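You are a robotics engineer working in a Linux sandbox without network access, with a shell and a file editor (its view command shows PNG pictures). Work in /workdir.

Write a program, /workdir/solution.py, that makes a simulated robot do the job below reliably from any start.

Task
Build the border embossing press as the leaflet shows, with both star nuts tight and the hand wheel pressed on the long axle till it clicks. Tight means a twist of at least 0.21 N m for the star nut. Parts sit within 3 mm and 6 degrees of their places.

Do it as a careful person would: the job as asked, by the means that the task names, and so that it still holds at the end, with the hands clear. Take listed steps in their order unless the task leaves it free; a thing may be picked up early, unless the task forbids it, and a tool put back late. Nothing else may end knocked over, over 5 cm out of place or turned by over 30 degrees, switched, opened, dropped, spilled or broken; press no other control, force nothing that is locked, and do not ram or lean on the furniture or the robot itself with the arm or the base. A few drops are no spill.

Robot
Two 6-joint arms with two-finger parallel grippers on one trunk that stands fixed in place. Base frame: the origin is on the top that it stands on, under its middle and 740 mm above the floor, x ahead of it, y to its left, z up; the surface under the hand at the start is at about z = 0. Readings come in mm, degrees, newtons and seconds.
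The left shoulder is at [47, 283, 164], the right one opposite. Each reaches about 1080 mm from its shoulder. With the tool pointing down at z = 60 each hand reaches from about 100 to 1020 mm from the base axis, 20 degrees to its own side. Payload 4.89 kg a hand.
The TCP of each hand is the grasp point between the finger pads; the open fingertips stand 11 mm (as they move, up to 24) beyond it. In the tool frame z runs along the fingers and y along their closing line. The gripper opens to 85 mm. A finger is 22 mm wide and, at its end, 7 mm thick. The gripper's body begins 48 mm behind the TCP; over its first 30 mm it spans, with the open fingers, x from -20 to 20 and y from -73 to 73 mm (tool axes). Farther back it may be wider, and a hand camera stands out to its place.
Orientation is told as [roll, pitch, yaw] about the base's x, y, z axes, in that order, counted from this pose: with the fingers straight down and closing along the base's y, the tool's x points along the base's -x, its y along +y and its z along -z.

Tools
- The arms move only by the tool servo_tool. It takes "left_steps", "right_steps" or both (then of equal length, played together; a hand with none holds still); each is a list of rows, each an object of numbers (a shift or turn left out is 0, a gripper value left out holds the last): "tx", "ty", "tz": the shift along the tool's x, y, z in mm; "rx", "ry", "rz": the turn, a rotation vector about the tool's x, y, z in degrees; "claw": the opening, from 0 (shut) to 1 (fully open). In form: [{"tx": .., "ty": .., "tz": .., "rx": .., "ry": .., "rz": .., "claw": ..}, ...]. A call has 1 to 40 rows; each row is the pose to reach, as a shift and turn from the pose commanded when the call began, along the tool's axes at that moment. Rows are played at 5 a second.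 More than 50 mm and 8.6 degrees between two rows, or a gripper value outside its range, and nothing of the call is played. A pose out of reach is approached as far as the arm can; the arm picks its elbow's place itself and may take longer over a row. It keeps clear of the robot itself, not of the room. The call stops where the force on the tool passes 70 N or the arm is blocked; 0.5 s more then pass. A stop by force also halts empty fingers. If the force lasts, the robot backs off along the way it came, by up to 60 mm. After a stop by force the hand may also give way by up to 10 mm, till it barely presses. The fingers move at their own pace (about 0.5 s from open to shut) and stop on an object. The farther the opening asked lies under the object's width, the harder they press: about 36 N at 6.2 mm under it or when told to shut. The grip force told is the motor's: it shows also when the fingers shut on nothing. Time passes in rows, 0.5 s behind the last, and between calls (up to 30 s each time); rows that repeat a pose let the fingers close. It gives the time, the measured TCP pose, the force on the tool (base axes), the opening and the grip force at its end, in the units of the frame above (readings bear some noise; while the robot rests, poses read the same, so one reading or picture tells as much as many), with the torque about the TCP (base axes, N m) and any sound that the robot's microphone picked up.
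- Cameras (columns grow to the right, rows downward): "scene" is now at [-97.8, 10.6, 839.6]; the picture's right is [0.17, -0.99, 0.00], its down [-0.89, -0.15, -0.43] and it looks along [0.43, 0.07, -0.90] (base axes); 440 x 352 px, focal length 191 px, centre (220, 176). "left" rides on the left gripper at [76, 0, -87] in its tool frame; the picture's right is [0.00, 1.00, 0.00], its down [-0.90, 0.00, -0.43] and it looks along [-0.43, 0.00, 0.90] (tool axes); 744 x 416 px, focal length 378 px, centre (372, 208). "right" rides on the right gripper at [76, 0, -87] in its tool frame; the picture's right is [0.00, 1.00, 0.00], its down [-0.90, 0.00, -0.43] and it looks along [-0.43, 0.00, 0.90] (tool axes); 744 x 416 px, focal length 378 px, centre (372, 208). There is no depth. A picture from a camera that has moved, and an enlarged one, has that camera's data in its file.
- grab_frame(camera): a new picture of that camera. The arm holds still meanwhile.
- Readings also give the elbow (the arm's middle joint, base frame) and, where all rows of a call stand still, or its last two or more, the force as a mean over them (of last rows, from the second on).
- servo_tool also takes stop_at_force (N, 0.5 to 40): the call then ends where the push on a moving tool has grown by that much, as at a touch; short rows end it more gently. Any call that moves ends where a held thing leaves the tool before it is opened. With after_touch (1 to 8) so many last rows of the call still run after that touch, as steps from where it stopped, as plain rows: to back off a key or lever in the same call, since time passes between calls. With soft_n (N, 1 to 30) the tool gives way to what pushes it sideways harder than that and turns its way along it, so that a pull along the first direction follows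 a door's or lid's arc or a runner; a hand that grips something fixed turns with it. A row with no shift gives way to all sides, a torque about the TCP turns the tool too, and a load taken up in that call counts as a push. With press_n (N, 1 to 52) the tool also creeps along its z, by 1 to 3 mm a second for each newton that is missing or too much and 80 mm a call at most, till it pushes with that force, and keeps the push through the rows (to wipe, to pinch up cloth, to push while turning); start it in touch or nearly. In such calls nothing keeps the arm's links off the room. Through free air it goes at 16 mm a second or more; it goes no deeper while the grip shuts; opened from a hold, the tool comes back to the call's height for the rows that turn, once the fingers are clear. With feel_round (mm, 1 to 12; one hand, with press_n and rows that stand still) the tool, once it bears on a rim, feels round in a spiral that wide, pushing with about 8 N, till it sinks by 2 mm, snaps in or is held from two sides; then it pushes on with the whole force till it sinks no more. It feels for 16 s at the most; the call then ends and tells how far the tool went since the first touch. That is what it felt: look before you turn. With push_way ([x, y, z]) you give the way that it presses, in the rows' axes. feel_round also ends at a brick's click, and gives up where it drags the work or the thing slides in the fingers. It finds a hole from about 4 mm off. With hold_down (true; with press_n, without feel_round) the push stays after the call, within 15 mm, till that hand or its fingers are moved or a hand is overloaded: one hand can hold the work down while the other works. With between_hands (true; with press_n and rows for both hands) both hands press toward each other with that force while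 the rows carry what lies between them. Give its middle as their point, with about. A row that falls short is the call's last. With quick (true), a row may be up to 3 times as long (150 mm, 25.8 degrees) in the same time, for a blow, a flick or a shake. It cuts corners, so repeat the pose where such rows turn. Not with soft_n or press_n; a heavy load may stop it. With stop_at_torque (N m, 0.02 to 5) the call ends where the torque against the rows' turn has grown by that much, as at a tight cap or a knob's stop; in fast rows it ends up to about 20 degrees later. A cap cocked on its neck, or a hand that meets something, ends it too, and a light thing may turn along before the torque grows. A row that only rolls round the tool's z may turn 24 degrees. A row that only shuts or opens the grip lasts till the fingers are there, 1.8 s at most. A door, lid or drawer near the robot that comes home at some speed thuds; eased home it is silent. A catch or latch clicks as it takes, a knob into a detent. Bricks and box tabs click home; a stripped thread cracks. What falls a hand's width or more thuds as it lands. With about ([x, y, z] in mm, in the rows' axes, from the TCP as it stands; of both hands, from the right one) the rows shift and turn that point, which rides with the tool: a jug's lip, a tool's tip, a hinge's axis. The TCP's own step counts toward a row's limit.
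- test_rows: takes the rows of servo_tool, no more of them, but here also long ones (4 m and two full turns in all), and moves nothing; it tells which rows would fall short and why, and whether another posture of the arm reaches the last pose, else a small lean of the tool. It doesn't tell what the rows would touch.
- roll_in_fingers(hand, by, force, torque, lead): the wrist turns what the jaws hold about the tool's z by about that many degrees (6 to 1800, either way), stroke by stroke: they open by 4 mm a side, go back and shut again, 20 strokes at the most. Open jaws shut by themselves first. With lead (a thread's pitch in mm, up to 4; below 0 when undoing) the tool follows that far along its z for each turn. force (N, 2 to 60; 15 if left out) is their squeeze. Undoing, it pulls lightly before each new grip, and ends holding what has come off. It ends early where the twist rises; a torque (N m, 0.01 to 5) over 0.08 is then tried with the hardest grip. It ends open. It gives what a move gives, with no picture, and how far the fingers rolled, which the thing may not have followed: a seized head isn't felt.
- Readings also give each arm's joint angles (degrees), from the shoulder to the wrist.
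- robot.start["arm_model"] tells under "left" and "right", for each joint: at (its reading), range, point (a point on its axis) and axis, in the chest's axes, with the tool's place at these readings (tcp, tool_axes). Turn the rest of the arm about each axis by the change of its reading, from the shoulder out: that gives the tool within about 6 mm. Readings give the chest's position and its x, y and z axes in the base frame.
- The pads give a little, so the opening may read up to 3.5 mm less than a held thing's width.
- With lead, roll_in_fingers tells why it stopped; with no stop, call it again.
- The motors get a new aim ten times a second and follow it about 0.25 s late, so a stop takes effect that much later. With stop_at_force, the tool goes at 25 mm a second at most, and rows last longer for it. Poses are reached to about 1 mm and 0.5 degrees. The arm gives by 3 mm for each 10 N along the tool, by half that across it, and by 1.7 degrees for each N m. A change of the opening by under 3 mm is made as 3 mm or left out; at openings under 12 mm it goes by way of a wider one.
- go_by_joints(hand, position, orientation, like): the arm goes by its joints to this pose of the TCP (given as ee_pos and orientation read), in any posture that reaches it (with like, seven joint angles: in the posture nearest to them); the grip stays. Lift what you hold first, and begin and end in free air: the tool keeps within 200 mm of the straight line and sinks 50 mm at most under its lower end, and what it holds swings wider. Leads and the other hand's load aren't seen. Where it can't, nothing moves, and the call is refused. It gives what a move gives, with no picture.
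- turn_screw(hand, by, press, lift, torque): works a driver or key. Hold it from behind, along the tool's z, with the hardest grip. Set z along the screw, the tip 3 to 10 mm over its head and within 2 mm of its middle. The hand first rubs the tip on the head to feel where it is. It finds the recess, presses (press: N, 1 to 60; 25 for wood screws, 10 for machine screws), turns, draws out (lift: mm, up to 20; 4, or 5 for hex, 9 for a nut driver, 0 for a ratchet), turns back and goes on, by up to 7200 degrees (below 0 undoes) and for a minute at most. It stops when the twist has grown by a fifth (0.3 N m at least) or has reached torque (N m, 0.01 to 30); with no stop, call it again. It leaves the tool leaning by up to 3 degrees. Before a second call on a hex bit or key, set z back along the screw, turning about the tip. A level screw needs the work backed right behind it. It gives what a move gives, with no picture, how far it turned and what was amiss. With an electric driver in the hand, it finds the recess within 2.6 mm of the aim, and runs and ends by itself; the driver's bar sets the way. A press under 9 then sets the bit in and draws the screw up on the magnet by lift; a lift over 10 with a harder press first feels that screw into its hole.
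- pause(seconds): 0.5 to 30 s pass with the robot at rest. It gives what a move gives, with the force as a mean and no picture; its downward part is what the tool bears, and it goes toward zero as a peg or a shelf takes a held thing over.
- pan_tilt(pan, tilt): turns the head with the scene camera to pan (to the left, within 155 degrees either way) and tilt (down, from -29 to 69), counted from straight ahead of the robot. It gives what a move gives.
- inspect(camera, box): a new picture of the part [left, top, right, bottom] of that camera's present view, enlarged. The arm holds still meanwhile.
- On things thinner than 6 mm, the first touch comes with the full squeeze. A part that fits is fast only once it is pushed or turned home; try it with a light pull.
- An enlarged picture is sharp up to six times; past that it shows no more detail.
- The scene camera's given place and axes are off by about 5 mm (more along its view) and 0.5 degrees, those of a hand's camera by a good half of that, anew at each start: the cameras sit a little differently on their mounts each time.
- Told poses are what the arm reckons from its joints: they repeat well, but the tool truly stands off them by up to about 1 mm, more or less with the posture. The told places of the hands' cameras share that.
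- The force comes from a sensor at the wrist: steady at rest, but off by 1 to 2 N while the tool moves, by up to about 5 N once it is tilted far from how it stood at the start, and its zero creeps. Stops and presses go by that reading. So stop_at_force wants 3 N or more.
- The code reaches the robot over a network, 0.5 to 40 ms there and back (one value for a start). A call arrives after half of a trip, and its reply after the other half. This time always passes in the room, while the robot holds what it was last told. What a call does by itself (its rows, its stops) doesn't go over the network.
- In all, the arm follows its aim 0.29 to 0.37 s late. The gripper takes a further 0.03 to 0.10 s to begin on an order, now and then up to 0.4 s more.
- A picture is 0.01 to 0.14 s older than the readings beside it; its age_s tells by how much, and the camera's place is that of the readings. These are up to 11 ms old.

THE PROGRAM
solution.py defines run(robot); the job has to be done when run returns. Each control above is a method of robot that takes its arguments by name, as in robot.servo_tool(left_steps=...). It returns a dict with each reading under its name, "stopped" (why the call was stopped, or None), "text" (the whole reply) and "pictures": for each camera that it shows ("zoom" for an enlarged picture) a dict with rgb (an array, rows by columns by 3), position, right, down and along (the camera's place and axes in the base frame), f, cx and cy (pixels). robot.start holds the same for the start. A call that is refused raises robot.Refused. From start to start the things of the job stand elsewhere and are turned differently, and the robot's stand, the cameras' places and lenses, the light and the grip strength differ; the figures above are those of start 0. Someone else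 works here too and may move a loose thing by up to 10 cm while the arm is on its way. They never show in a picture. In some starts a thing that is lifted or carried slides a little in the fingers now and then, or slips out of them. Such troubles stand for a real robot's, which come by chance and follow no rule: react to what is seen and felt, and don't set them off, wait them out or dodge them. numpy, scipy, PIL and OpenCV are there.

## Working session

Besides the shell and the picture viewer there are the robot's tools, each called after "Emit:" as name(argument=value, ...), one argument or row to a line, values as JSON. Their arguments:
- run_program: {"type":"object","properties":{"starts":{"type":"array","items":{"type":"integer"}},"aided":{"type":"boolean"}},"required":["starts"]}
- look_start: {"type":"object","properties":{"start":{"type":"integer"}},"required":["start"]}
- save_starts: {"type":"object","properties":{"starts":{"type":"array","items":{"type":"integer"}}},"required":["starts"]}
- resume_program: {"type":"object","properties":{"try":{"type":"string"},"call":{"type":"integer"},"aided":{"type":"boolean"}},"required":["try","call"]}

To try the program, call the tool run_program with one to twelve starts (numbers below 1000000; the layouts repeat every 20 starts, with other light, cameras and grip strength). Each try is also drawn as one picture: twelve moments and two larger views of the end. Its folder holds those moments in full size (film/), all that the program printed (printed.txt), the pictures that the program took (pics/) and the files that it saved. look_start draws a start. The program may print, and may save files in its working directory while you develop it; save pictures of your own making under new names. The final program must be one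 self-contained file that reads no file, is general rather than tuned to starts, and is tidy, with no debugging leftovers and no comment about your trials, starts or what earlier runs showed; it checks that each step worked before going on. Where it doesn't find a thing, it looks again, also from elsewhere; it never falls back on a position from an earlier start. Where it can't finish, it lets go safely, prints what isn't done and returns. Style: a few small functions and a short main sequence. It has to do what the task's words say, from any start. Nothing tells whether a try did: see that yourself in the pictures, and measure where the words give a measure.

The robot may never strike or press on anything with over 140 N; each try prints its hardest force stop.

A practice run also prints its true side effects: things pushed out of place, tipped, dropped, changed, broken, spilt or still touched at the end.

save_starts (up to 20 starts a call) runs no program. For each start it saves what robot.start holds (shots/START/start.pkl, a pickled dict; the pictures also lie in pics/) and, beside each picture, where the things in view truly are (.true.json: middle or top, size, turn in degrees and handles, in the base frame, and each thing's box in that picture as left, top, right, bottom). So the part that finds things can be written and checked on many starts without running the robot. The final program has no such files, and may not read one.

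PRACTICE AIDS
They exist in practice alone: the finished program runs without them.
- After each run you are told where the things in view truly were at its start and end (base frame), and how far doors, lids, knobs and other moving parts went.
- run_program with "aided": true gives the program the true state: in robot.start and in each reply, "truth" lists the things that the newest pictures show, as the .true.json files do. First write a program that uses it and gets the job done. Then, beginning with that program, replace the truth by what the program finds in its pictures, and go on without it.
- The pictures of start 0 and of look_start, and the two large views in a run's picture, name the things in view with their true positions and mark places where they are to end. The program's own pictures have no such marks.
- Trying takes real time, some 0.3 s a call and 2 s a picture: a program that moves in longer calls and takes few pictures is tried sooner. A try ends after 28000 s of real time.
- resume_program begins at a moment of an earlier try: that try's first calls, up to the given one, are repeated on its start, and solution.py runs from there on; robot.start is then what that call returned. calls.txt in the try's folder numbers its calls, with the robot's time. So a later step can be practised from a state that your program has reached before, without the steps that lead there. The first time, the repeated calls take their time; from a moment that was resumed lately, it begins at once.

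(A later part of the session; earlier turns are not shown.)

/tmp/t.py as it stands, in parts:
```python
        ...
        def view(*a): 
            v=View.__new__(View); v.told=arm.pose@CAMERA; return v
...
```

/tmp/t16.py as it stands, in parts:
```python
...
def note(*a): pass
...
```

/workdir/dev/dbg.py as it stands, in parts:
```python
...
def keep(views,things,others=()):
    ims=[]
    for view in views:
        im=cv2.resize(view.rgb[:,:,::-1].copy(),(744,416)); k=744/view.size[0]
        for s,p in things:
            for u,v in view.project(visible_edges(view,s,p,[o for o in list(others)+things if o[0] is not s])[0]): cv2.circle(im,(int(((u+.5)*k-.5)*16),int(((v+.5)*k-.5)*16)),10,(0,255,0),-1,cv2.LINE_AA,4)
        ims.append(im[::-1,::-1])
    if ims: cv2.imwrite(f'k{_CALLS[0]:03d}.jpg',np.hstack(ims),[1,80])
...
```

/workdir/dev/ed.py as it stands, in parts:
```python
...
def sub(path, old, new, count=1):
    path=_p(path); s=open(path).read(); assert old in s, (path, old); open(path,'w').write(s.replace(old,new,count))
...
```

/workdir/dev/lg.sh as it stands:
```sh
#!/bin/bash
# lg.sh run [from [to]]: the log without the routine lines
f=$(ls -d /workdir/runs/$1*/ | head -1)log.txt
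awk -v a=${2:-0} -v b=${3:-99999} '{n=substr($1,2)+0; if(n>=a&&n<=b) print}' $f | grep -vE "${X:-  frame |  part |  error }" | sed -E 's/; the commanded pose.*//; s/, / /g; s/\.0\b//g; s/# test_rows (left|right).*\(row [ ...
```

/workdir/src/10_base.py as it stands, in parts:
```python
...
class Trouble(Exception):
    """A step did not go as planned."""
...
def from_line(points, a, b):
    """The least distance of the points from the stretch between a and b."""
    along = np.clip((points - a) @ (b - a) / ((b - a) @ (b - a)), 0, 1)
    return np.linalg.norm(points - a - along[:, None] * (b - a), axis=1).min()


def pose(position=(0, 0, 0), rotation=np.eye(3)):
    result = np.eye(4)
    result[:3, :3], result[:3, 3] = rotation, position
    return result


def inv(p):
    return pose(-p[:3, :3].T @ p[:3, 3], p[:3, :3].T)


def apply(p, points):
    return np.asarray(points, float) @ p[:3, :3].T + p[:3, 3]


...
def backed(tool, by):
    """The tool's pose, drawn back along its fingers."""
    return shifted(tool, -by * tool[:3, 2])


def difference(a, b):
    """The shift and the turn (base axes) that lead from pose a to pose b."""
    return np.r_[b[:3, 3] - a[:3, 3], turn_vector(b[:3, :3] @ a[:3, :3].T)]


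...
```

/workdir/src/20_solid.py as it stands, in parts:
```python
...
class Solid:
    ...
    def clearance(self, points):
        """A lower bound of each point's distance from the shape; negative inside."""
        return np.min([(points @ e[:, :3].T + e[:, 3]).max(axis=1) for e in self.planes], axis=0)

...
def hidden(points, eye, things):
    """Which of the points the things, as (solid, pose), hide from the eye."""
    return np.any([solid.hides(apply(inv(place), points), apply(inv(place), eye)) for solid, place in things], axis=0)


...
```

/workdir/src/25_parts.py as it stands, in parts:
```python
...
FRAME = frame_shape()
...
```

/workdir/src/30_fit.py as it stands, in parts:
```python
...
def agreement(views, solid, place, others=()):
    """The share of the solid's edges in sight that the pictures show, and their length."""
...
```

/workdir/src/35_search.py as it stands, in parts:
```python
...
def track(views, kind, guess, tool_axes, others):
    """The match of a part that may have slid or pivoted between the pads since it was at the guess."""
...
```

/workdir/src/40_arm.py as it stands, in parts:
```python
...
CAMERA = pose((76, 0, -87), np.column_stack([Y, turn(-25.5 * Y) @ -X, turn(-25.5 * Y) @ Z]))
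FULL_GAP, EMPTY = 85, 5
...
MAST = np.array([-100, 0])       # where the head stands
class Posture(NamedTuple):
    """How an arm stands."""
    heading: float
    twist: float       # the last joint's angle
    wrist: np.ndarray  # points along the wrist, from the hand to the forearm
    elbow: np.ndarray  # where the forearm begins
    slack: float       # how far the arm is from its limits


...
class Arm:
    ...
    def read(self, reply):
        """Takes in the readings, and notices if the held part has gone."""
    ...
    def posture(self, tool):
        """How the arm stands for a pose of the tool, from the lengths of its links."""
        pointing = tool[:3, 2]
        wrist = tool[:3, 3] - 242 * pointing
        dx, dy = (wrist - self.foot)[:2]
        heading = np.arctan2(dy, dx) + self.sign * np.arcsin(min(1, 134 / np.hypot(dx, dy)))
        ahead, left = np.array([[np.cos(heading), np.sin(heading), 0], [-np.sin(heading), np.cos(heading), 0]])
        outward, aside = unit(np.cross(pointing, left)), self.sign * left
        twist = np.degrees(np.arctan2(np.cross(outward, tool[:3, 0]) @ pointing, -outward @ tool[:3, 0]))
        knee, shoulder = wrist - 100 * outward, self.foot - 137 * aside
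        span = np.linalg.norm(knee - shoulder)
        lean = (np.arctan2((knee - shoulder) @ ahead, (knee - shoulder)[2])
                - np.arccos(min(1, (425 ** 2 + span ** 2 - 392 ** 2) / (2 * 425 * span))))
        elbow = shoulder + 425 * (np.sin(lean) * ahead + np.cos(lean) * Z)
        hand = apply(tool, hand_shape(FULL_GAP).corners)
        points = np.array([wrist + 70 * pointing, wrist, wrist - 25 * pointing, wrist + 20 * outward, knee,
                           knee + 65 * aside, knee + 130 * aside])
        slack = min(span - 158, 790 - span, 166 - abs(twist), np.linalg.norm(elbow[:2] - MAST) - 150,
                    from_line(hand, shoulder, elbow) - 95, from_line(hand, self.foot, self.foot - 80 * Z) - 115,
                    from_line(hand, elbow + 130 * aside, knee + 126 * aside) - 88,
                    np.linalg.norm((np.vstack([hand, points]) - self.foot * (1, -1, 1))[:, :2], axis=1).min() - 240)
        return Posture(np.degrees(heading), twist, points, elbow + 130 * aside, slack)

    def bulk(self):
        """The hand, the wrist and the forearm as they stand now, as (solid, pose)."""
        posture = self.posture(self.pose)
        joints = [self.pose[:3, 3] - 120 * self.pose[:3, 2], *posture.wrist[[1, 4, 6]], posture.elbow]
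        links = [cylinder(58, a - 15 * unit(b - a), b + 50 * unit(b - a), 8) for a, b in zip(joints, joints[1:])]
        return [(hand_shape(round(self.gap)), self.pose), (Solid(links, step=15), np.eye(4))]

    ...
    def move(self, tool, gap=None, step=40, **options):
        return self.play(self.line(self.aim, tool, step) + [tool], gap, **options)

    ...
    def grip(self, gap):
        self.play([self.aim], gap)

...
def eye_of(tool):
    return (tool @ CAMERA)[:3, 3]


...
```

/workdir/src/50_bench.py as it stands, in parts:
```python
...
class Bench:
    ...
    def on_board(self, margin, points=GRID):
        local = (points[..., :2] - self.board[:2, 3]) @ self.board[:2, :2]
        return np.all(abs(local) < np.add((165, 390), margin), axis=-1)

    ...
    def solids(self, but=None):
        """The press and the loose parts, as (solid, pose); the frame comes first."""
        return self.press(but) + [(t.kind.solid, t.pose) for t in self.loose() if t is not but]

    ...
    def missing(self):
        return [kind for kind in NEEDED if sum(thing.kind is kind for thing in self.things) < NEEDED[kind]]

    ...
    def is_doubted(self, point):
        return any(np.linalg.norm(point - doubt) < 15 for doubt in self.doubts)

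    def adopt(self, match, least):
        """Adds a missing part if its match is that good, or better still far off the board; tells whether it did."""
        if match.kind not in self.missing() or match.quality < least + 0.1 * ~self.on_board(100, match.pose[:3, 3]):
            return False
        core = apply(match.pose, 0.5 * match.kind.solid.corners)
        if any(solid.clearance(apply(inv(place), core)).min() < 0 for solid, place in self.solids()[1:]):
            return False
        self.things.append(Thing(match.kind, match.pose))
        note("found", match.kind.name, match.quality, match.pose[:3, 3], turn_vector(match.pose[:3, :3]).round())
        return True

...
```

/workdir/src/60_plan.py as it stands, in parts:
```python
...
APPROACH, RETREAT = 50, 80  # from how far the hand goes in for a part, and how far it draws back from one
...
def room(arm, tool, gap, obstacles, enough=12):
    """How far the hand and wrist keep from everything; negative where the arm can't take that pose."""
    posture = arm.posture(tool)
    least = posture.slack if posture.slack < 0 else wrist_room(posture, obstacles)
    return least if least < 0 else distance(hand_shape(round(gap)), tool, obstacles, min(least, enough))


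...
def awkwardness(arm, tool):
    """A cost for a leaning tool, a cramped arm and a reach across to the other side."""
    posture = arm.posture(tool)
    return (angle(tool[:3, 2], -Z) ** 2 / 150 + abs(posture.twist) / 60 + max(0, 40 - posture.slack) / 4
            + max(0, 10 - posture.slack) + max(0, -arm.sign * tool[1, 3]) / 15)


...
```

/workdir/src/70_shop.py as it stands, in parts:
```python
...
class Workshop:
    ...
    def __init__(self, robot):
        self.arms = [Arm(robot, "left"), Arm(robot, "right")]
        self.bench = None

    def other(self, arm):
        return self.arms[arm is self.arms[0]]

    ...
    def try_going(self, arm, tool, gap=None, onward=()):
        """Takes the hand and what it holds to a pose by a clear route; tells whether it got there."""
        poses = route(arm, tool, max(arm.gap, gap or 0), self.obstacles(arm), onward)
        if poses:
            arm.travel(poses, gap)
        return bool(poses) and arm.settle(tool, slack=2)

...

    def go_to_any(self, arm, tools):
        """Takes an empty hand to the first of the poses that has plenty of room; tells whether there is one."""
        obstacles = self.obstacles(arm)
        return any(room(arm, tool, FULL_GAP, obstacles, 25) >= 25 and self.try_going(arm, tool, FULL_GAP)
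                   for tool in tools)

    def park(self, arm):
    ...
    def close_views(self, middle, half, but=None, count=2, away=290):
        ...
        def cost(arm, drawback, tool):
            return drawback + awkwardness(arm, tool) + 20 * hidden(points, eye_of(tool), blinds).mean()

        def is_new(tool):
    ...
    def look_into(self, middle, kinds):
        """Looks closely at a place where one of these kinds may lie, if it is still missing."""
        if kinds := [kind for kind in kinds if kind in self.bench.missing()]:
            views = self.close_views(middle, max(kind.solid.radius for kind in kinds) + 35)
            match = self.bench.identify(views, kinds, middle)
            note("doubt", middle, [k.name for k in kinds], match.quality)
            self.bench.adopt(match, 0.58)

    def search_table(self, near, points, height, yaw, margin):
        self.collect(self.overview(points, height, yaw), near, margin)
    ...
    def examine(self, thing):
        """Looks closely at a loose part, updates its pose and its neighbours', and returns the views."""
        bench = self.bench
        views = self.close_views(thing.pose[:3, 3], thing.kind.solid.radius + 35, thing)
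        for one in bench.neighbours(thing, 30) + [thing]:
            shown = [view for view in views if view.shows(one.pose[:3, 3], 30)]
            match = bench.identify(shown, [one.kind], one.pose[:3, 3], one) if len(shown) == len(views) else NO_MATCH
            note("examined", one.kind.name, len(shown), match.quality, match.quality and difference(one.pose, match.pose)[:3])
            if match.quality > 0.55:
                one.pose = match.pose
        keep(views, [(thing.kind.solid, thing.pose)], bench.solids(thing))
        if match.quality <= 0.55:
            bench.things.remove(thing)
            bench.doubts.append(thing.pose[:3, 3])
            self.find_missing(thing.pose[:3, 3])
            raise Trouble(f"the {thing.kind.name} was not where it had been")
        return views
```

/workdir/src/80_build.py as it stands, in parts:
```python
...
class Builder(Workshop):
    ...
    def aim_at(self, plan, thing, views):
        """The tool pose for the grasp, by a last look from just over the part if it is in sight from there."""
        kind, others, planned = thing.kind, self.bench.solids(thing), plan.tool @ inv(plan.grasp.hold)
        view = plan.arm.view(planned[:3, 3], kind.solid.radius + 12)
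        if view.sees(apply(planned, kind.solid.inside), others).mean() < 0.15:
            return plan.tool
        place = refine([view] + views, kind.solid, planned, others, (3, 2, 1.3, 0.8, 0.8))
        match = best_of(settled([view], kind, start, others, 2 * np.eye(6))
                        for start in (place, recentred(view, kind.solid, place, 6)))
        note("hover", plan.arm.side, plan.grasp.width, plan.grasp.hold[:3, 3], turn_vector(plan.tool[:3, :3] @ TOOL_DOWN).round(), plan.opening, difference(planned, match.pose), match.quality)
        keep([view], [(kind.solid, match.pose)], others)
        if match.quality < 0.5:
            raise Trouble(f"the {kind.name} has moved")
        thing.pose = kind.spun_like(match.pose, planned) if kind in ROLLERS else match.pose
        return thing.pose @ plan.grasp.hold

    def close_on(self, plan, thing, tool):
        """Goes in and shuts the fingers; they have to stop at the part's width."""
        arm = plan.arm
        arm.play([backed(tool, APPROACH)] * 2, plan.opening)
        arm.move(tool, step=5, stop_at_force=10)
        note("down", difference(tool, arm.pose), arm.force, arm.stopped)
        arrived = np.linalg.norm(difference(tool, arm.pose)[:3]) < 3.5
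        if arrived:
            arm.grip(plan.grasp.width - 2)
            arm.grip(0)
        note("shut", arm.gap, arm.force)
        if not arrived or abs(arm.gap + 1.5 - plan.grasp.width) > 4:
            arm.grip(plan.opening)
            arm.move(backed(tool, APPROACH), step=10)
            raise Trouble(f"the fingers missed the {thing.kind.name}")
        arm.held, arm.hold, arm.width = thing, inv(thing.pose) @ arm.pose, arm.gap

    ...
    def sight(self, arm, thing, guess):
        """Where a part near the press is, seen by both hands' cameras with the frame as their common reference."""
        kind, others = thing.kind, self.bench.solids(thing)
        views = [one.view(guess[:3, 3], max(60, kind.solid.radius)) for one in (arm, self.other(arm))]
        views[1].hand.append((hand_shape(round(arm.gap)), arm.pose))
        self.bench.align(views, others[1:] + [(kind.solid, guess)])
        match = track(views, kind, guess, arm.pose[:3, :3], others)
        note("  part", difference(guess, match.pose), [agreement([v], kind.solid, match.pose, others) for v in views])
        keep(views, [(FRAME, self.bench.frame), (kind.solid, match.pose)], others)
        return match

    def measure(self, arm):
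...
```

View /workdir/view/a.png

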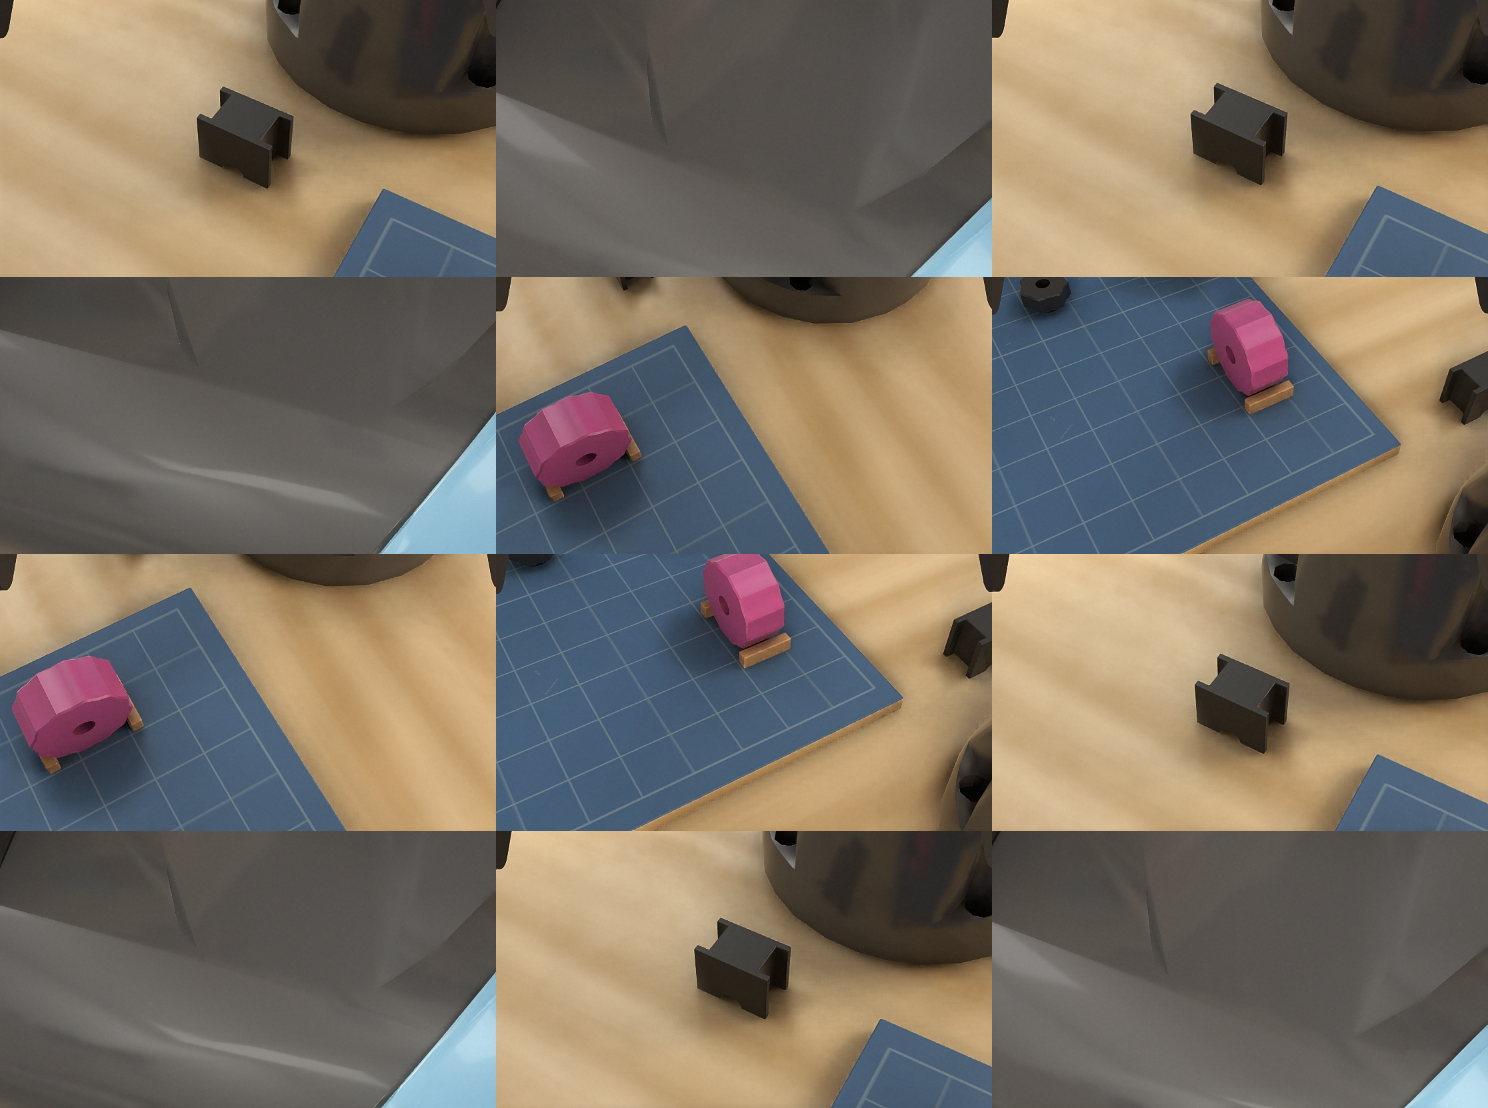

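```bash
cd /workdir; cat dev/ed.py dev/build.sh; cat > /tmp/e.py <<'E'
exec(open('/workdir/dev/ed.py').read())
sub('40','''    elbow: np.ndarray  # where the forearm begins
''','''    links: list        # both ends of the foot, the shoulder, the upper arm and the forearm
''')
sub('40','''        slack = min(span - 158, 790 - span, 166 - abs(twist), np.linalg.norm(elbow[:2] - MAST) - 150,
                    from_line(hand, shoulder, elbow) - 95, from_line(hand, self.foot, self.foot - 80 * Z) - 115,
                    from_line(hand, elbow + 130 * aside, knee + 126 * aside) - 88,
                    np.linalg.norm((np.vstack([hand, points]) - self.foot * (1, -1, 1))[:, :2], axis=1).min() - 240)
        return Posture(np.degrees(heading), twist, points, elbow + 130 * aside, slack)
''','''        links = [(self.foot - 80 * Z, self.foot), (self.foot, shoulder), (shoulder, elbow),
                 (elbow + 130 * aside, knee + 126 * aside)]
        slack = min(span - 158, 790 - span, 166 - abs(twist), np.linalg.norm(elbow[:2] - MAST) - 150,
                    *(from_line(hand, *link) - least for link, least in zip(links, (115, 65, 95, 88))),
                    np.linalg.norm((np.vstack([hand, points]) - self.foot * (1, -1, 1))[:, :2], axis=1).min() - 240)
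        return Posture(np.degrees(heading), twist, points, links, slack)
''')
sub('40','*posture.wrist[[1, 4, 6]], posture.elbow]','*posture.wrist[[1, 4, 6]], posture.links[-1][0]]')
sub('70','''    def go_to_any(self, arm, tools):
        """Takes an empty hand to the first of the poses that has plenty of room; tells whether there is one."""
        obstacles = self.obstacles(arm)
        return any(room(arm, tool, FULL_GAP, obstacles, 25) >= 25 and self.try_going(arm, tool, FULL_GAP)
                   for tool in tools)
''','''    def has_outlook(self, arm, tool):
        """Whether the links of both arms stay out of the middle of the camera's picture."""
        other, sight = self.other(arm), apply(tool @ CAMERA, np.outer(range(0, 450, 15), Z))
        return all(from_line(sight, *link) > 82 for link in arm.posture(tool).links + other.posture(other.pose).links)

    def go_to_any(self, arm, tools):
        """Takes an empty hand to the first pose with plenty of room and a free outlook; tells whether there is one."""
        obstacles = self.obstacles(arm)
        return any(room(arm, tool, FULL_GAP, obstacles, 25) >= 25 and self.has_outlook(arm, tool)
                   and self.try_going(arm, tool, FULL_GAP) for tool in tools)
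''')
sub('70','''        self.bench = None

''','''        self.bench = None
        self.vain_looks = []  # the cameras of close views that didn't show what was looked for

''')
sub('70','''            return drawback + awkwardness(arm, tool) + 20 * hidden(points, eye_of(tool), blinds).mean()
''','''            repeats = sum(np.linalg.norm(difference(tool @ CAMERA, old)) < 60 for old in self.vain_looks)
            return drawback + awkwardness(arm, tool) + 20 * hidden(points, eye_of(tool), blinds).mean() + 5 * repeats
''')
sub('70','''            self.bench.adopt(match, 0.58)

''','''            if not self.bench.adopt(match, 0.58):
                self.vain_looks += [view.told for view in views]

''')
sub('70','''        if match.quality <= 0.55:
            bench.things.remove(thing)
''','''        if match.quality <= 0.55 + 0.04 * min(len(thing.tried), 3):
            self.vain_looks += [view.told for view in views]
            bench.things.remove(thing)
''')
E
python /tmp/e.py; grep -n "is_doubted\|doubts" src/*.py; grep -n "\.elbow" src/*.py dev/*.py
```

```text
import glob
def _p(path): return path if '/' in path else glob.glob('/workdir/src/'+path+'*')[0]
def sub(path, old, new, count=1):
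    path=_p(path); s=open(path).read(); assert old in s, (path, old); open(path,'w').write(s.replace(old,new,count))
def between(path, start, end, new):
    path=_p(path); s=open(path).read(); a=s.index(start); b=s.index(end,a+1) if end else len(s); open(path,'w').write(s[:a]+new+s[b:])
#!/bin/bash
# build.sh [state.pkl]: dev build (optionally resuming); build.sh final: strips the dev lines
cd /workdir
if [ "$1" = final ]; then cat src/*.py | grep -vE '^\s*(note|keep|dump)\(|# dev$' | sed 's/builder.bench or builder.attempt/builder.attempt/' > solution.py
else cat src/*.py dev/dbg.py > solution.py; [ -n "$1" ] && echo "RESUME='/workdir/$1'" >> solution.py; fi
python3 -m py_compile solution.py && wc -l solution.py
src/50_bench.py:125:        self.doubts = []  # places where a close look didn't show the part that was expected
src/50_bench.py:310:    def is_doubted(self, point):
src/50_bench.py:311:        return any(np.linalg.norm(point - doubt) < 15 for doubt in self.doubts)
src/70_shop.py:143:        while sum(bench.adopt(one.match, 0.66) for one in sightings if not bench.is_doubted(one.middle)):
src/70_shop.py:206:            bench.doubts.append(thing.pose[:3, 3])
dev/final_v1.py:734:        joints = [self.pose[:3, 3] - 120 * self.pose[:3, 2], *posture.wrist[[1, 4, 6]], posture.elbow]
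dev/final_v2.py:734:        joints = [self.pose[:3, 3] - 120 * self.pose[:3, 2], *posture.wrist[[1, 4, 6]], posture.elbow]
```

```bash
cd /workdir; cat > /tmp/e.py <<'E'
exec(open('/workdir/dev/ed.py').read())
sub('50',"self.doubts = []  # places where a close look didn't show the part that was expected","self.doubts = []  # places where a part that was expected wasn't seen from close by, or wasn't felt")
sub('50','''    def is_doubted(self, point):
        return any(np.linalg.norm(point - doubt) < 15 for doubt in self.doubts)
''','''    def doubt(self, point):
        """How much better than usual a match has to be, for having been let down at this point."""
        return 0.04 * min(3, sum(np.linalg.norm(point - doubt) < 25 for doubt in self.doubts))
''')
sub('50','''        """Adds a missing part if its match is that good, or better still far off the board; tells whether it did."""
        if match.kind not in self.missing() or match.quality < least + 0.1 * ~self.on_board(100, match.pose[:3, 3]):
            return False
        core = apply(match.pose, 0.5 * match.kind.solid.corners)
        if any(solid.clearance(apply(inv(place), core)).min() < 0 for solid, place in self.solids()[1:]):
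            return False
''','''        """Adds a missing part if its match is that good, or better still in unlikely places; tells whether it did."""
        if match.kind not in self.missing():
            return False
        middle, core = match.pose[:3, 3], apply(match.pose, 0.5 * match.kind.solid.corners)
        if (match.quality < least + max(0.1 * ~self.on_board(100, middle), self.doubt(middle))
                or any(solid.clearance(apply(inv(place), core)).min() < 0 for solid, place in self.solids()[1:])):
            return False
''')
sub('70','if not bench.is_doubted(one.middle)','if not bench.doubt(one.middle)')
sub('70','if match.quality <= 0.55 + 0.04 * min(len(thing.tried), 3):','if match.quality <= 0.55 + bench.doubt(thing.pose[:3, 3]):')
sub('80','''        if match.quality < 0.5:
            raise Trouble(f"the {kind.name} has moved")
''','''        if match.quality < 0.5:
            self.bench.doubts.append(thing.pose[:3, 3])
            raise Trouble(f"the {kind.name} has moved")
''')
sub('80','''            arm.grip(plan.opening)
            arm.move(backed(tool, APPROACH), step=10)
''','''            self.bench.doubts.append(thing.pose[:3, 3])
            arm.grip(plan.opening)
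            arm.move(backed(tool, APPROACH), step=10)
''')
sub('80','''        match = track(views, kind, guess, arm.pose[:3, :3], others)
        note("  part", difference(guess, match.pose), [agreement([v], kind.solid, match.pose, others) for v in views])
        keep(views, [(FRAME, self.bench.frame), (kind.solid, match.pose)], others)
        return match
''','''        match = track(views, kind, guess, arm.pose[:3, :3], others)  # dev
        note("  part", difference(guess, match.pose), [agreement([v], kind.solid, match.pose, others) for v in views])
        keep(views, [(FRAME, self.bench.frame), (kind.solid, match.pose)], others)
        return match  # dev
        return track(views, kind, guess, arm.pose[:3, :3], others)
''')
E
python /tmp/e.py; dev/build.sh runs/047_start161/state_7.pkl; grep SAVED runs/047_start161/log.txt | tail -1
```

```text
2214 solution.py
[326] SAVED 7 real 1140 cpu 175
```

Emit:
resume_program(
  try="047_start161",
  call=326,
)

```text
start 161: the program ran to its end; ended at 1387 s after 310 calls; force stops 0; side effects: none; picture: runs/048_start161/film.png
truly, at the start (base frame, mm): brass block middle [290.0, 135.0, 17.0], turned -93.0 degrees; brass block middle [290.0, -135.0, 17.0], turned -87.0 degrees; white block middle [206.0, 149.0, 24.0], turned -37.0 degrees; white block middle [238.0, -125.0, 24.0], turned -40.0 degrees; black block middle [161.0, 231.0, 19.0], turned -84.0 degrees; rubber roller middle [440.0, 206.0, 24.0], turned 180.0 degrees; pattern roller middle [370.0, 215.0, 24.0], turned -180.0 degrees; top plate middle [440.0, -225.0, 21.0], turned -90.0 degrees; feed tray middle [360.0, -371.0, 34.0], turned 143.0 degrees; feed tray middle [436.0, 380.0, 34.0], turned 146.0 degrees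; hand wheel middle [251.0, -344.0, 32.0], turned -141.0 degrees; press leaflet middle [633.0, -16.0, 133.0], turned -90.0 degrees; press frame middle [355.0, 0.0, 70.0], turned -90.0 degrees; blue project board middle [335.0, 0.0, 9.0], turned -90.0 degrees; teal ribbon reel middle [670.0, -500.0, 10.0], turned 90.0 degrees
truly, at the end (base frame, mm): brass block middle [355.0, 54.0, 47.0], turned -90.0 degrees; white block middle [355.0, 54.0, 70.0], turned -90.0 degrees; black block middle [354.0, 53.0, 98.0], turned 90.0 degrees; rubber roller middle [355.0, -8.0, 55.0], turned 0.0 degrees; pattern roller middle [355.0, -1.0, 85.0], turned 0.0 degrees; top plate middle [354.0, 1.0, 116.0], turned -90.0 degrees; feed tray middle [404.0, 0.0, 52.0], turned 90.0 degrees; feed tray middle [304.0, 0.0, 52.0], turned 90.0 degrees; hand wheel middle [355.0, -77.0, 55.0], turned 0.0 degrees; star nut middle [375.0, 53.0, 128.0], turned -21.0 degrees; star nut middle [334.0, -53.0, 128.0], turned -104.0 degrees; napkin middle [381.0, 561.0, 27.0], its own corners [[279.0, 667.0, 45.0], [317.0, 530.0, 0.0], [472.0, 465.0, 8.0], [531.0, 546.0, 15.0]], 23% lying open; gold ribbon reel middle [646.0, -604.0, 30.0], turned 90.0 degrees; patterned paper pad middle [615.0, 640.0, 5.0], turned -83.0 degrees; pink ribbon reel middle [650.0, -600.0, 10.0], turned 90.0 degrees; teal ribbon reel middle [670.0, -500.0, 10.0], turned 90.0 degrees
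The press is built.
```

```bash
cd /workdir; X='  frame |  part |  error |  # ' dev/lg.sh 048_start161 0 400 | head -20; echo; for s in 152 153 154 160 162 163 164 165 166 167 168; do echo "== $s"; cat runs/047_start$s/printed.txt; done; X='  frame |  part |  error ' dev/lg.sh 047_start165 | grep -B14 -A25 "come free" | cut -c1-200
```

```text
[334] examined black block 2 0.91 [0.4 -0.8 -1.7]
[337] hover right 34 [0 11 19.1] [-46 -0 -174] 50 [-0.4 -0.3 0.8 0.1 -0 -0.1] 0.97
[339] down [0.3 0.2 0.3 -0.1 0 0.1] [1.8 1.7 0.4] None
[341] shut 34 [1.7 1.6 0.5]
[346] set down [-0.2 -0.2 1.2 -0.1 0 -0] [-2 -0.9 2]
[354] examined black block 2 0.94 [0.2 -0.1 -1.9]
[357] hover right 21 [0 0 21.3] [0 -1 0] 37 [-0 -0.3 0.3 0.2 0.1 0.2] 0.96
[359] down [0.4 -0.6 0.2 -0.2 0 -0.2] [0.5 -0.4 1.1] None
[361] shut 20.9 [0.8 -1 0.6]
[374] in [-0 -1 -0] [-0.6 -0.1 -0.1 -0 0 -0.1] [0.5 0 1.9]
[378] check black block [-0.3 -0.3 -0.5 -0 -0.1 -0] True
[378] SAVED 8 real 333 cpu 22
[386] examined feed tray 2 0.9 [0.3 -0.6 -0.7]
[389] hover right 58 [0 0 25] [0 -0 53] 74 [-0.1 0.1 0.5 0.1 -0.1 -0.1] 0.93
[391] down [-0.1 0.6 0.2 -0.1 -0 -0.1] [1 -0.5 0.7] None
[393] shut 57.6 [0.8 -0.6 1.4]

== 152
Hitch: the brass block has slipped.
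The press is built.
== 153
The press is built.
== 154
The press is built.
== 160
The press is built.
== 162
Hitch: the brass block has slipped.
The press is built.
== 163
The press is built.
== 164
The press is built.
== 165
Hitch: the star nut has slipped.
Hitch: the hand wheel doesn't come free.
The press is built.
== 166
The press is built.
== 167
The press is built.
== 168
The press is built.
[666]   # roll_in_fingers fingers rolled: 720 / strokes: 6
[666] rolled 0.24 [0.2 1 0.2 -0.6 -0.1 0.2] None
[668]   # roll_in_fingers fingers rolled: 8 / strokes: 2 / stopped: the twist at the wrist rose to the torque asked for
[668] rolled -0.26 [-0.6 0.3 0.1 -0.1 0.1 -18.3] the twist at the wrist rose to the torque asked for
[670]   # roll_in_fingers fingers rolled: 8 / strokes: 2 / stopped: the twist at the wrist rose to the torque asked for
[672]   # roll_in_fingers fingers rolled: 26 / strokes: 2 / stopped: the twist at the wrist rose to the torque asked for
[674]   # roll_in_fingers fingers rolled: 40 / strokes: 2
[679] check star nut [-0.4 -0.3 0.4 0.9 -0.1 0] True
[679] SAVED 13 real 2220 cpu 315
[687] examined hand wheel 2 0.79 [-0.2 0.3 -1.2]
[690] hover right 46.7 [0 -7.6 5.1] [20 25 -92] 62.7 [0.2 -0.1 0.2 0.2 0 0] 0.7
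[692] down [0.6 0.2 0.4 -0 -0.2 0.4] [-0.2 0.3 0.6] None
[694] shut 48 [-0.8 0.6 0.6]
[698] released [-1.9 15.1 -29.8]
[698] PRINT Hitch: the hand wheel doesn't come free.
[698] TRACE 
[704] examined hand wheel 2 0.83 [-2.8 -0.6 -2.4]
[707] hover right 46.7 [0 -9.1 15.7] [3 43 -93] 62.7 [0.1 -0.1 0 0.1 0.1 -0.5] 0.77
[709] down [-0.9 0 0.2 0.2 0.2 0.4] [-0.1 0.5 0.3] None
[711] shut 47.2 [4.9 1.4 13.8]
[732] in [0 0 0] [0.1 -0.3 -0.5 -0.1 -2 -0.3] [-0.1 -1.2 0.2]
[733] press [-0.3 -6.6 0.2] 
[734] press [-0.5 -12.7 0.4] 
[735] press [-1.1 -16.1 0.2] 
[736]   # servo_tool heard: snap
[736] press [-0.3 -21.6 0.4] snap
[745] check hand wheel [0.3 -0.5 -0.6 -0 0 -0] True
[745] SAVED 14 real 2305 cpu 327
[759] frame [-0.5 -0.2 0 0 0 -0.2] 0.86 0.63
[759] review star nut 0.7 7.56
[759] review star nut 0.75 7.75
[759] review hand wheel 0.75 5.24
[759] review feed tray 0.83 6.06
[759] review feed tray 0.82 4.23
[759] PRINT The press is built.
```

```bash
cd /workdir; X='  frame |  part |  error |  # |down|shut|in \[' dev/lg.sh 047_start153 | head -90 | cut -c1-150
```

```text
[36] mount left 6 [0.8 -1.4 0.7 0 0.2 0.1] frame [403.9 -100.4 9.6 -0.1 0 -0.2]
[56] mount right 6 [-2 0.5 2.1 0 -0.3 -0.1] frame [404.3 -100 9.2 0 0.1 0]
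[78] found brass block 0.83 [411.3 223.1 17.9] [0 -7 170]
[78] found feed tray 0.8 [536 245.8 35.1] [-1 1 103]
[78] found top plate 0.8 [488.8 -325.3 23.5] [2 -1 0]
[78] found white block 0.78 [286.7 18.9 25.2] [-0 0 104]
[78] found rubber roller 0.75 [489.7 114.7 22.9] [0 -5 0]
[78] found white block 0.71 [231.2 -254.7 24.7] [-1 -0 96]
[78] found hand wheel 0.68 [299.6 -444.3 32.5] [2 3 -0]
[86] doubt [419.6 114.6 22.5] ['brass block' 'pattern roller'] 0.71
[86] found pattern roller 0.71 [419.9 114.9 23] [0 -24 -0]
[94] doubt [544.9 -266.3 15.7] ['black block' 'star nut'] 0.81
[94] found star nut 0.81 [545.2 -266.8 15.9] [1 0 29]
[100] doubt [403.2 -336.4 18.3] ['brass block'] 0.87
[100] found brass block 0.87 [403.5 -336.2 16] [-1 -0 15]
[108] doubt [248.9 128.1 22.8] ['black block' 'star nut'] 0.86
[108] found black block 0.86 [249.2 128 22.8] [-0 -0 54]
[114] doubt [421.6 75.4 20] ['feed tray'] 0
[122] doubt [526.1 -461.6 16.8] ['black block' 'feed tray' 'star nut'] 0.76
[122] found star nut 0.76 [526.3 -461.7 16.2] [3 1 30]
[128] doubt [374.3 -536.6 23.8] ['feed tray'] 0.73
[128] found feed tray 0.73 [374.1 -536.8 23.3] [74 -4 -4]
[128]   heap [392 -541.1 12.6] 10 68
[134] doubt [392 -541.1 12.6] ['black block'] 0
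[134]   heap [374.5 -539 51.3] 6 58
[140] doubt [374.5 -539 51.3] ['black block'] 0
[140]   heap [434 119 28] 5 52
[148] doubt [434 119 28] ['black block'] 0
[148] missing ['black block']
[174] doubt [164 -537 20] ['black block'] 0.77
[174] found black block 0.77 [163.3 -537.4 12.6] [0 -0 40]
[182] examined brass block 2 0.84 [0.3 -0.1 -1]
[185] hover left 21 [-4 0 19.3] [1 -0 -10] 37 [0 -0 0.2 -0.4 0.1 -0] 0.97
[207] check brass block [-0 -0.2 -0.5 -0.1 -0 0] True
[207] SAVED 1 real 1085 cpu 201
[216] examined brass block 2 0.85 [-0.3 -0 0.7]
[219] hover right 21 [4 0 19.3] [-1 -0 15] 37 [0.1 0.2 0.3 0.5 0.5 -0.2] 0.96
[243] check brass block [0.5 0.8 -0.4 0 -0.2 0.1] True
[243] SAVED 2 real 1170 cpu 214
[251] examined rubber roller 2 0.73 [0.1 0.2 0]
[254] hover left 29 [0 0 16.6] [5 -5 -90] 45 [0.2 -0.4 0.2 -0.2 0.3 -0.2] 0.78
[276] check rubber roller [0.1 -0.4 -1 -1.2 0 0.1] True
[276] SAVED 3 real 1257 cpu 229
[284] examined white block 2 0.92 [0.7 0.2 -0.7]
[290] hover right 21 [0 0 19.3] [0 -0 104] 37 [0.5 -0 -0.1 -0.1 0.2 0.2] 0.96
[311] check white block [-0.2 0.1 -1.1 0 -0.1 -0] True
[311] SAVED 4 real 1351 cpu 243
[319] examined white block 2 0.88 [0.2 -0.1 -1.1]
[322] hover right 21 [-5 0 18.6] [-11 -12 -83] 37 [-0 -0.1 0.3 0 -0.1 -0] 0.96
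[347] in 0 [-0.4 -0.1 -0.6 0 -0.4 -0.2] [0.3 -0.9 6]
[351] check white block [-0.3 -0 -0.5 0 0.1 0] True
[351] SAVED 5 real 1459 cpu 256
[360] examined pattern roller 2 0.69 [-0.1 0.1 0.2]
[363] hover left 29 [0 0 16.6] [5 -5 -90] 45 [0.1 -0.2 0 -0 2.6 -0.1] 0.74
[385] check pattern roller [0.3 -0.4 -1.1 0.2 -0 -0.3] True
[385] SAVED 6 real 1524 cpu 270
[394] examined black block 2 0.87 [0.2 0 -0.5]
[397] hover left 21 [0 0 21.3] [-0 -0 54] 37 [0.1 0 -0.1 0.3 0.1 -0] 0.96
[421] in 0 [0.3 -0.9 -0.6 0.4 0.2 0.5] [-1.1 0.7 4.8]
[425] check black block [0.3 -0.8 -0.9 -0.1 -0.3 0] True
[425] SAVED 7 real 1603 cpu 283
[435] examined black block 2 0.7 [0.2 0.2 -0]
[438] hover right 34 [0 -9 15.7] [13 28 -49] 50 [0.2 -0.3 -0.2 0.4 -0.3 0.2] 0.93
[454] examined black block 2 0.82 [-0.2 0.5 0.2]
[457] hover right 21 [0 0 21.3] [1 -0 -90] 37 [-0 -0.1 0.1 0.2 0.2 0.3] 0.88
[483] in 0 [-0.5 -0.3 -0.6 0.5 -0.3 -0.5] [-0.3 -0.2 5]
[487] check black block [-0.4 0.1 -0.4 0.1 -0.2 -0.1] True
[487] SAVED 8 real 1712 cpu 308
[496] examined feed tray 2 0.89 [0.4 0.9 -0.8]
[499] hover left 58 [0 0 25] [-0 -0 -76] 74 [0.3 -0.1 -0 0.1 0.1 0.1] 0.93
[524] check feed tray [0.2 -0.4 -0.5 0 -0.2 0.2] True
[524] SAVED 9 real 1762 cpu 322
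[533] examined feed tray 2 0.74 [0.2 0.1 0.1]
[536] hover right 60 [0 -3.9 18.9] [25 22 -93] 76 [0.3 -0.2 0.1 -0.5 0.4 -0] 0.8
[552] examined feed tray 2 0.77 [-1 -0.8 -0.3]
[555] hover right 58 [-8 0 25] [-0 0 -0] 74 [0 -0.3 0.2 0.1 -0.1 -0.1] 0.91
[578] check feed tray [0.1 0.3 -0.5 0 -0.2 0.3] True
[578] SAVED 10 real 1839 cpu 346
[586] examined star nut 2 0.67 [0.6 0.2 -1.1]
[586] examined top plate 2 0.86 [0.5 0.4 -2.3]
[589] hover right 58 [0 0 10] [0 -0 -90] 74 [0 -0 0.5 0.2 -0.1 0.1] 0.92
[612] in 0 [-0 -0.6 -0.3 -0 -0.7 0.5] [0.2 0.3 -0.5]
[616] check top plate [0.2 0.2 -0.2 -0.1 -0.1 0.6] True
[616] SAVED 11 real 1894 cpu 358
[625] examined star nut 2 0.76 [-0.7 -0.2 1.3]
[628] hover right 28.5 [0.8 0 19.6] [2 3 16] 44.5 [0.5 -0.1 0.3 -0.1 -1.7 -0.1] 0.78
[650] rolled 4.21 [1 1 3.4 -2.1 -0.2 0.5] None
[652] rolled 2.21 [1.2 0.6 2 -0.2 1.2 0.2] None
[654] rolled 0.21 [0.4 0.6 -0.1 -0.2 -0.8 0.1] None
[656] rolled -0.29 [-0.3 0.3 0.7 -0 -0.1 -21] the twist at the wrist rose to the torque asked for
```

```bash
cd /workdir; awk '{n=substr($1,2)+0; if(n>=679&&n<=712) print}' runs/047_start165/log.txt | cut -c1-420; grep "hand wheel" runs/047_start165/log.txt | head -3; sed -n 688,700p runs/047_start165/calls.txt; python - <<'E'
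import cv2,numpy as np
d='/workdir/runs/047_start165/'
a=[cv2.imread(d+f) for f in ('k687.jpg','k704.jpg')]
b=np.hstack([cv2.imread(d+f) for f in ('k690.jpg','k707.jpg')])
cv2.imwrite('/workdir/view/a.png',cv2.resize(np.vstack([a[0],b,a[1]]),None,fx=.8,fy=.8))
E
```

```text
[679]   frame [-0.4, -0.4, -0.6, 0.1, 0.1, -0.2] [0.92, 443.82]
[679]   frame [-0.5, 0.2, -0.0, -0.0, -0.1, -0.1] [0.91, 45.36]
[679]   part [-0.4, -0.3, 0.4, 0.9, -0.2, 11.6] [[0.82, 131.12], [0.81, 142.49]]
[679] check star nut [-0.4, -0.3, 0.4, 0.9, -0.1, 0.0] True
[679] SAVED 13 real 2220 cpu 315
[687] examined hand wheel 2 0.79 [-0.2, 0.3, -1.2]
[690] hover right 46.7 [0.0, -7.6, 5.1] [20.0, 25.0, -92.0] 62.7 [0.2, -0.1, 0.2, 0.2, 0.0, 0.0] 0.7
[692] down [0.6, 0.2, 0.4, -0.0, -0.2, 0.4] [-0.2, 0.3, 0.6] None
[694] shut 48.0 [-0.8, 0.6, 0.6]
[698] released [-1.9, 15.1, -29.8]
[698] PRINT Hitch: the hand wheel doesn't come free.
[698] TRACE 
[704] examined hand wheel 2 0.83 [-2.8, -0.6, -2.4]
[707] hover right 46.7 [0.0, -9.1, 15.7] [3.0, 43.0, -93.0] 62.7 [0.1, -0.1, 0.0, 0.1, 0.1, -0.5] 0.77
[709] down [-0.9, 0.0, 0.2, 0.2, 0.2, 0.4] [-0.1, 0.5, 0.3] None
[711] shut 47.2 [4.9, 1.4, 13.8]
[78] found hand wheel 0.72 [301.2, -344.9, 33.4] [-2.0, 1.0, -0.0]
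[637] examined hand wheel 0 0 0
[687] examined hand wheel 2 0.79 [-0.2, 0.3, -1.2]
688 1570.4 s test_rows
689 1572.7 s servo_tool
690 1572.7 s inspect
691 1574.2 s servo_tool
692 1577.2 s servo_tool
693 1578.5 s servo_tool
694 1579.6 s servo_tool
695 1580.8 s servo_tool
696 1581.9 s servo_tool
697 1583.4 s servo_tool
698 1584.9 s servo_tool
699 1585.2 s test_rows
700 1589.9 s servo_tool
```

View /workdir/view/a.png

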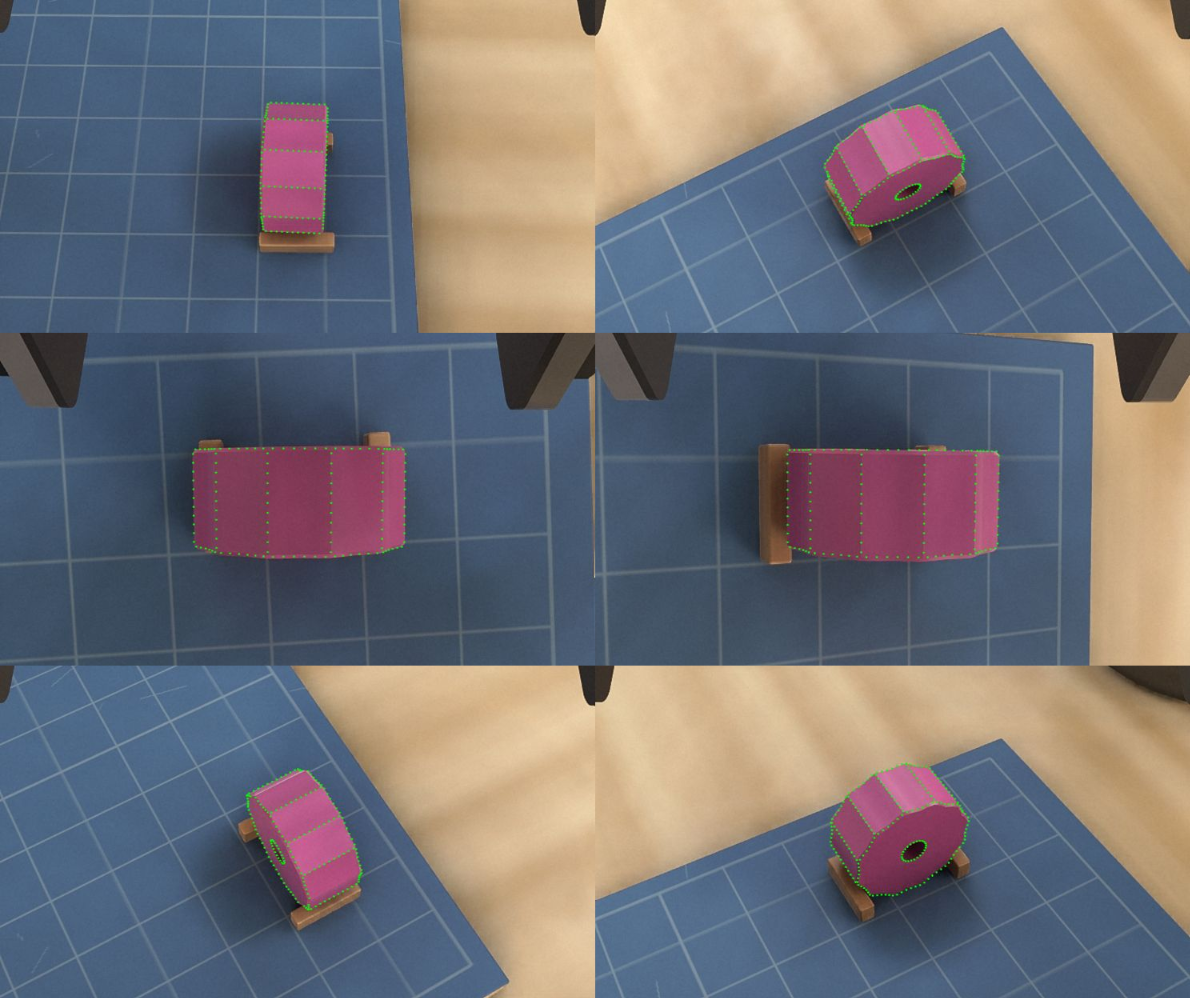

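```bash
cd /workdir; dev/build.sh final && cp solution.py dev/final_v3.py; awk 'length>120' solution.py; dev/build.sh
```

```text
2112 solution.py
2213 solution.py
```

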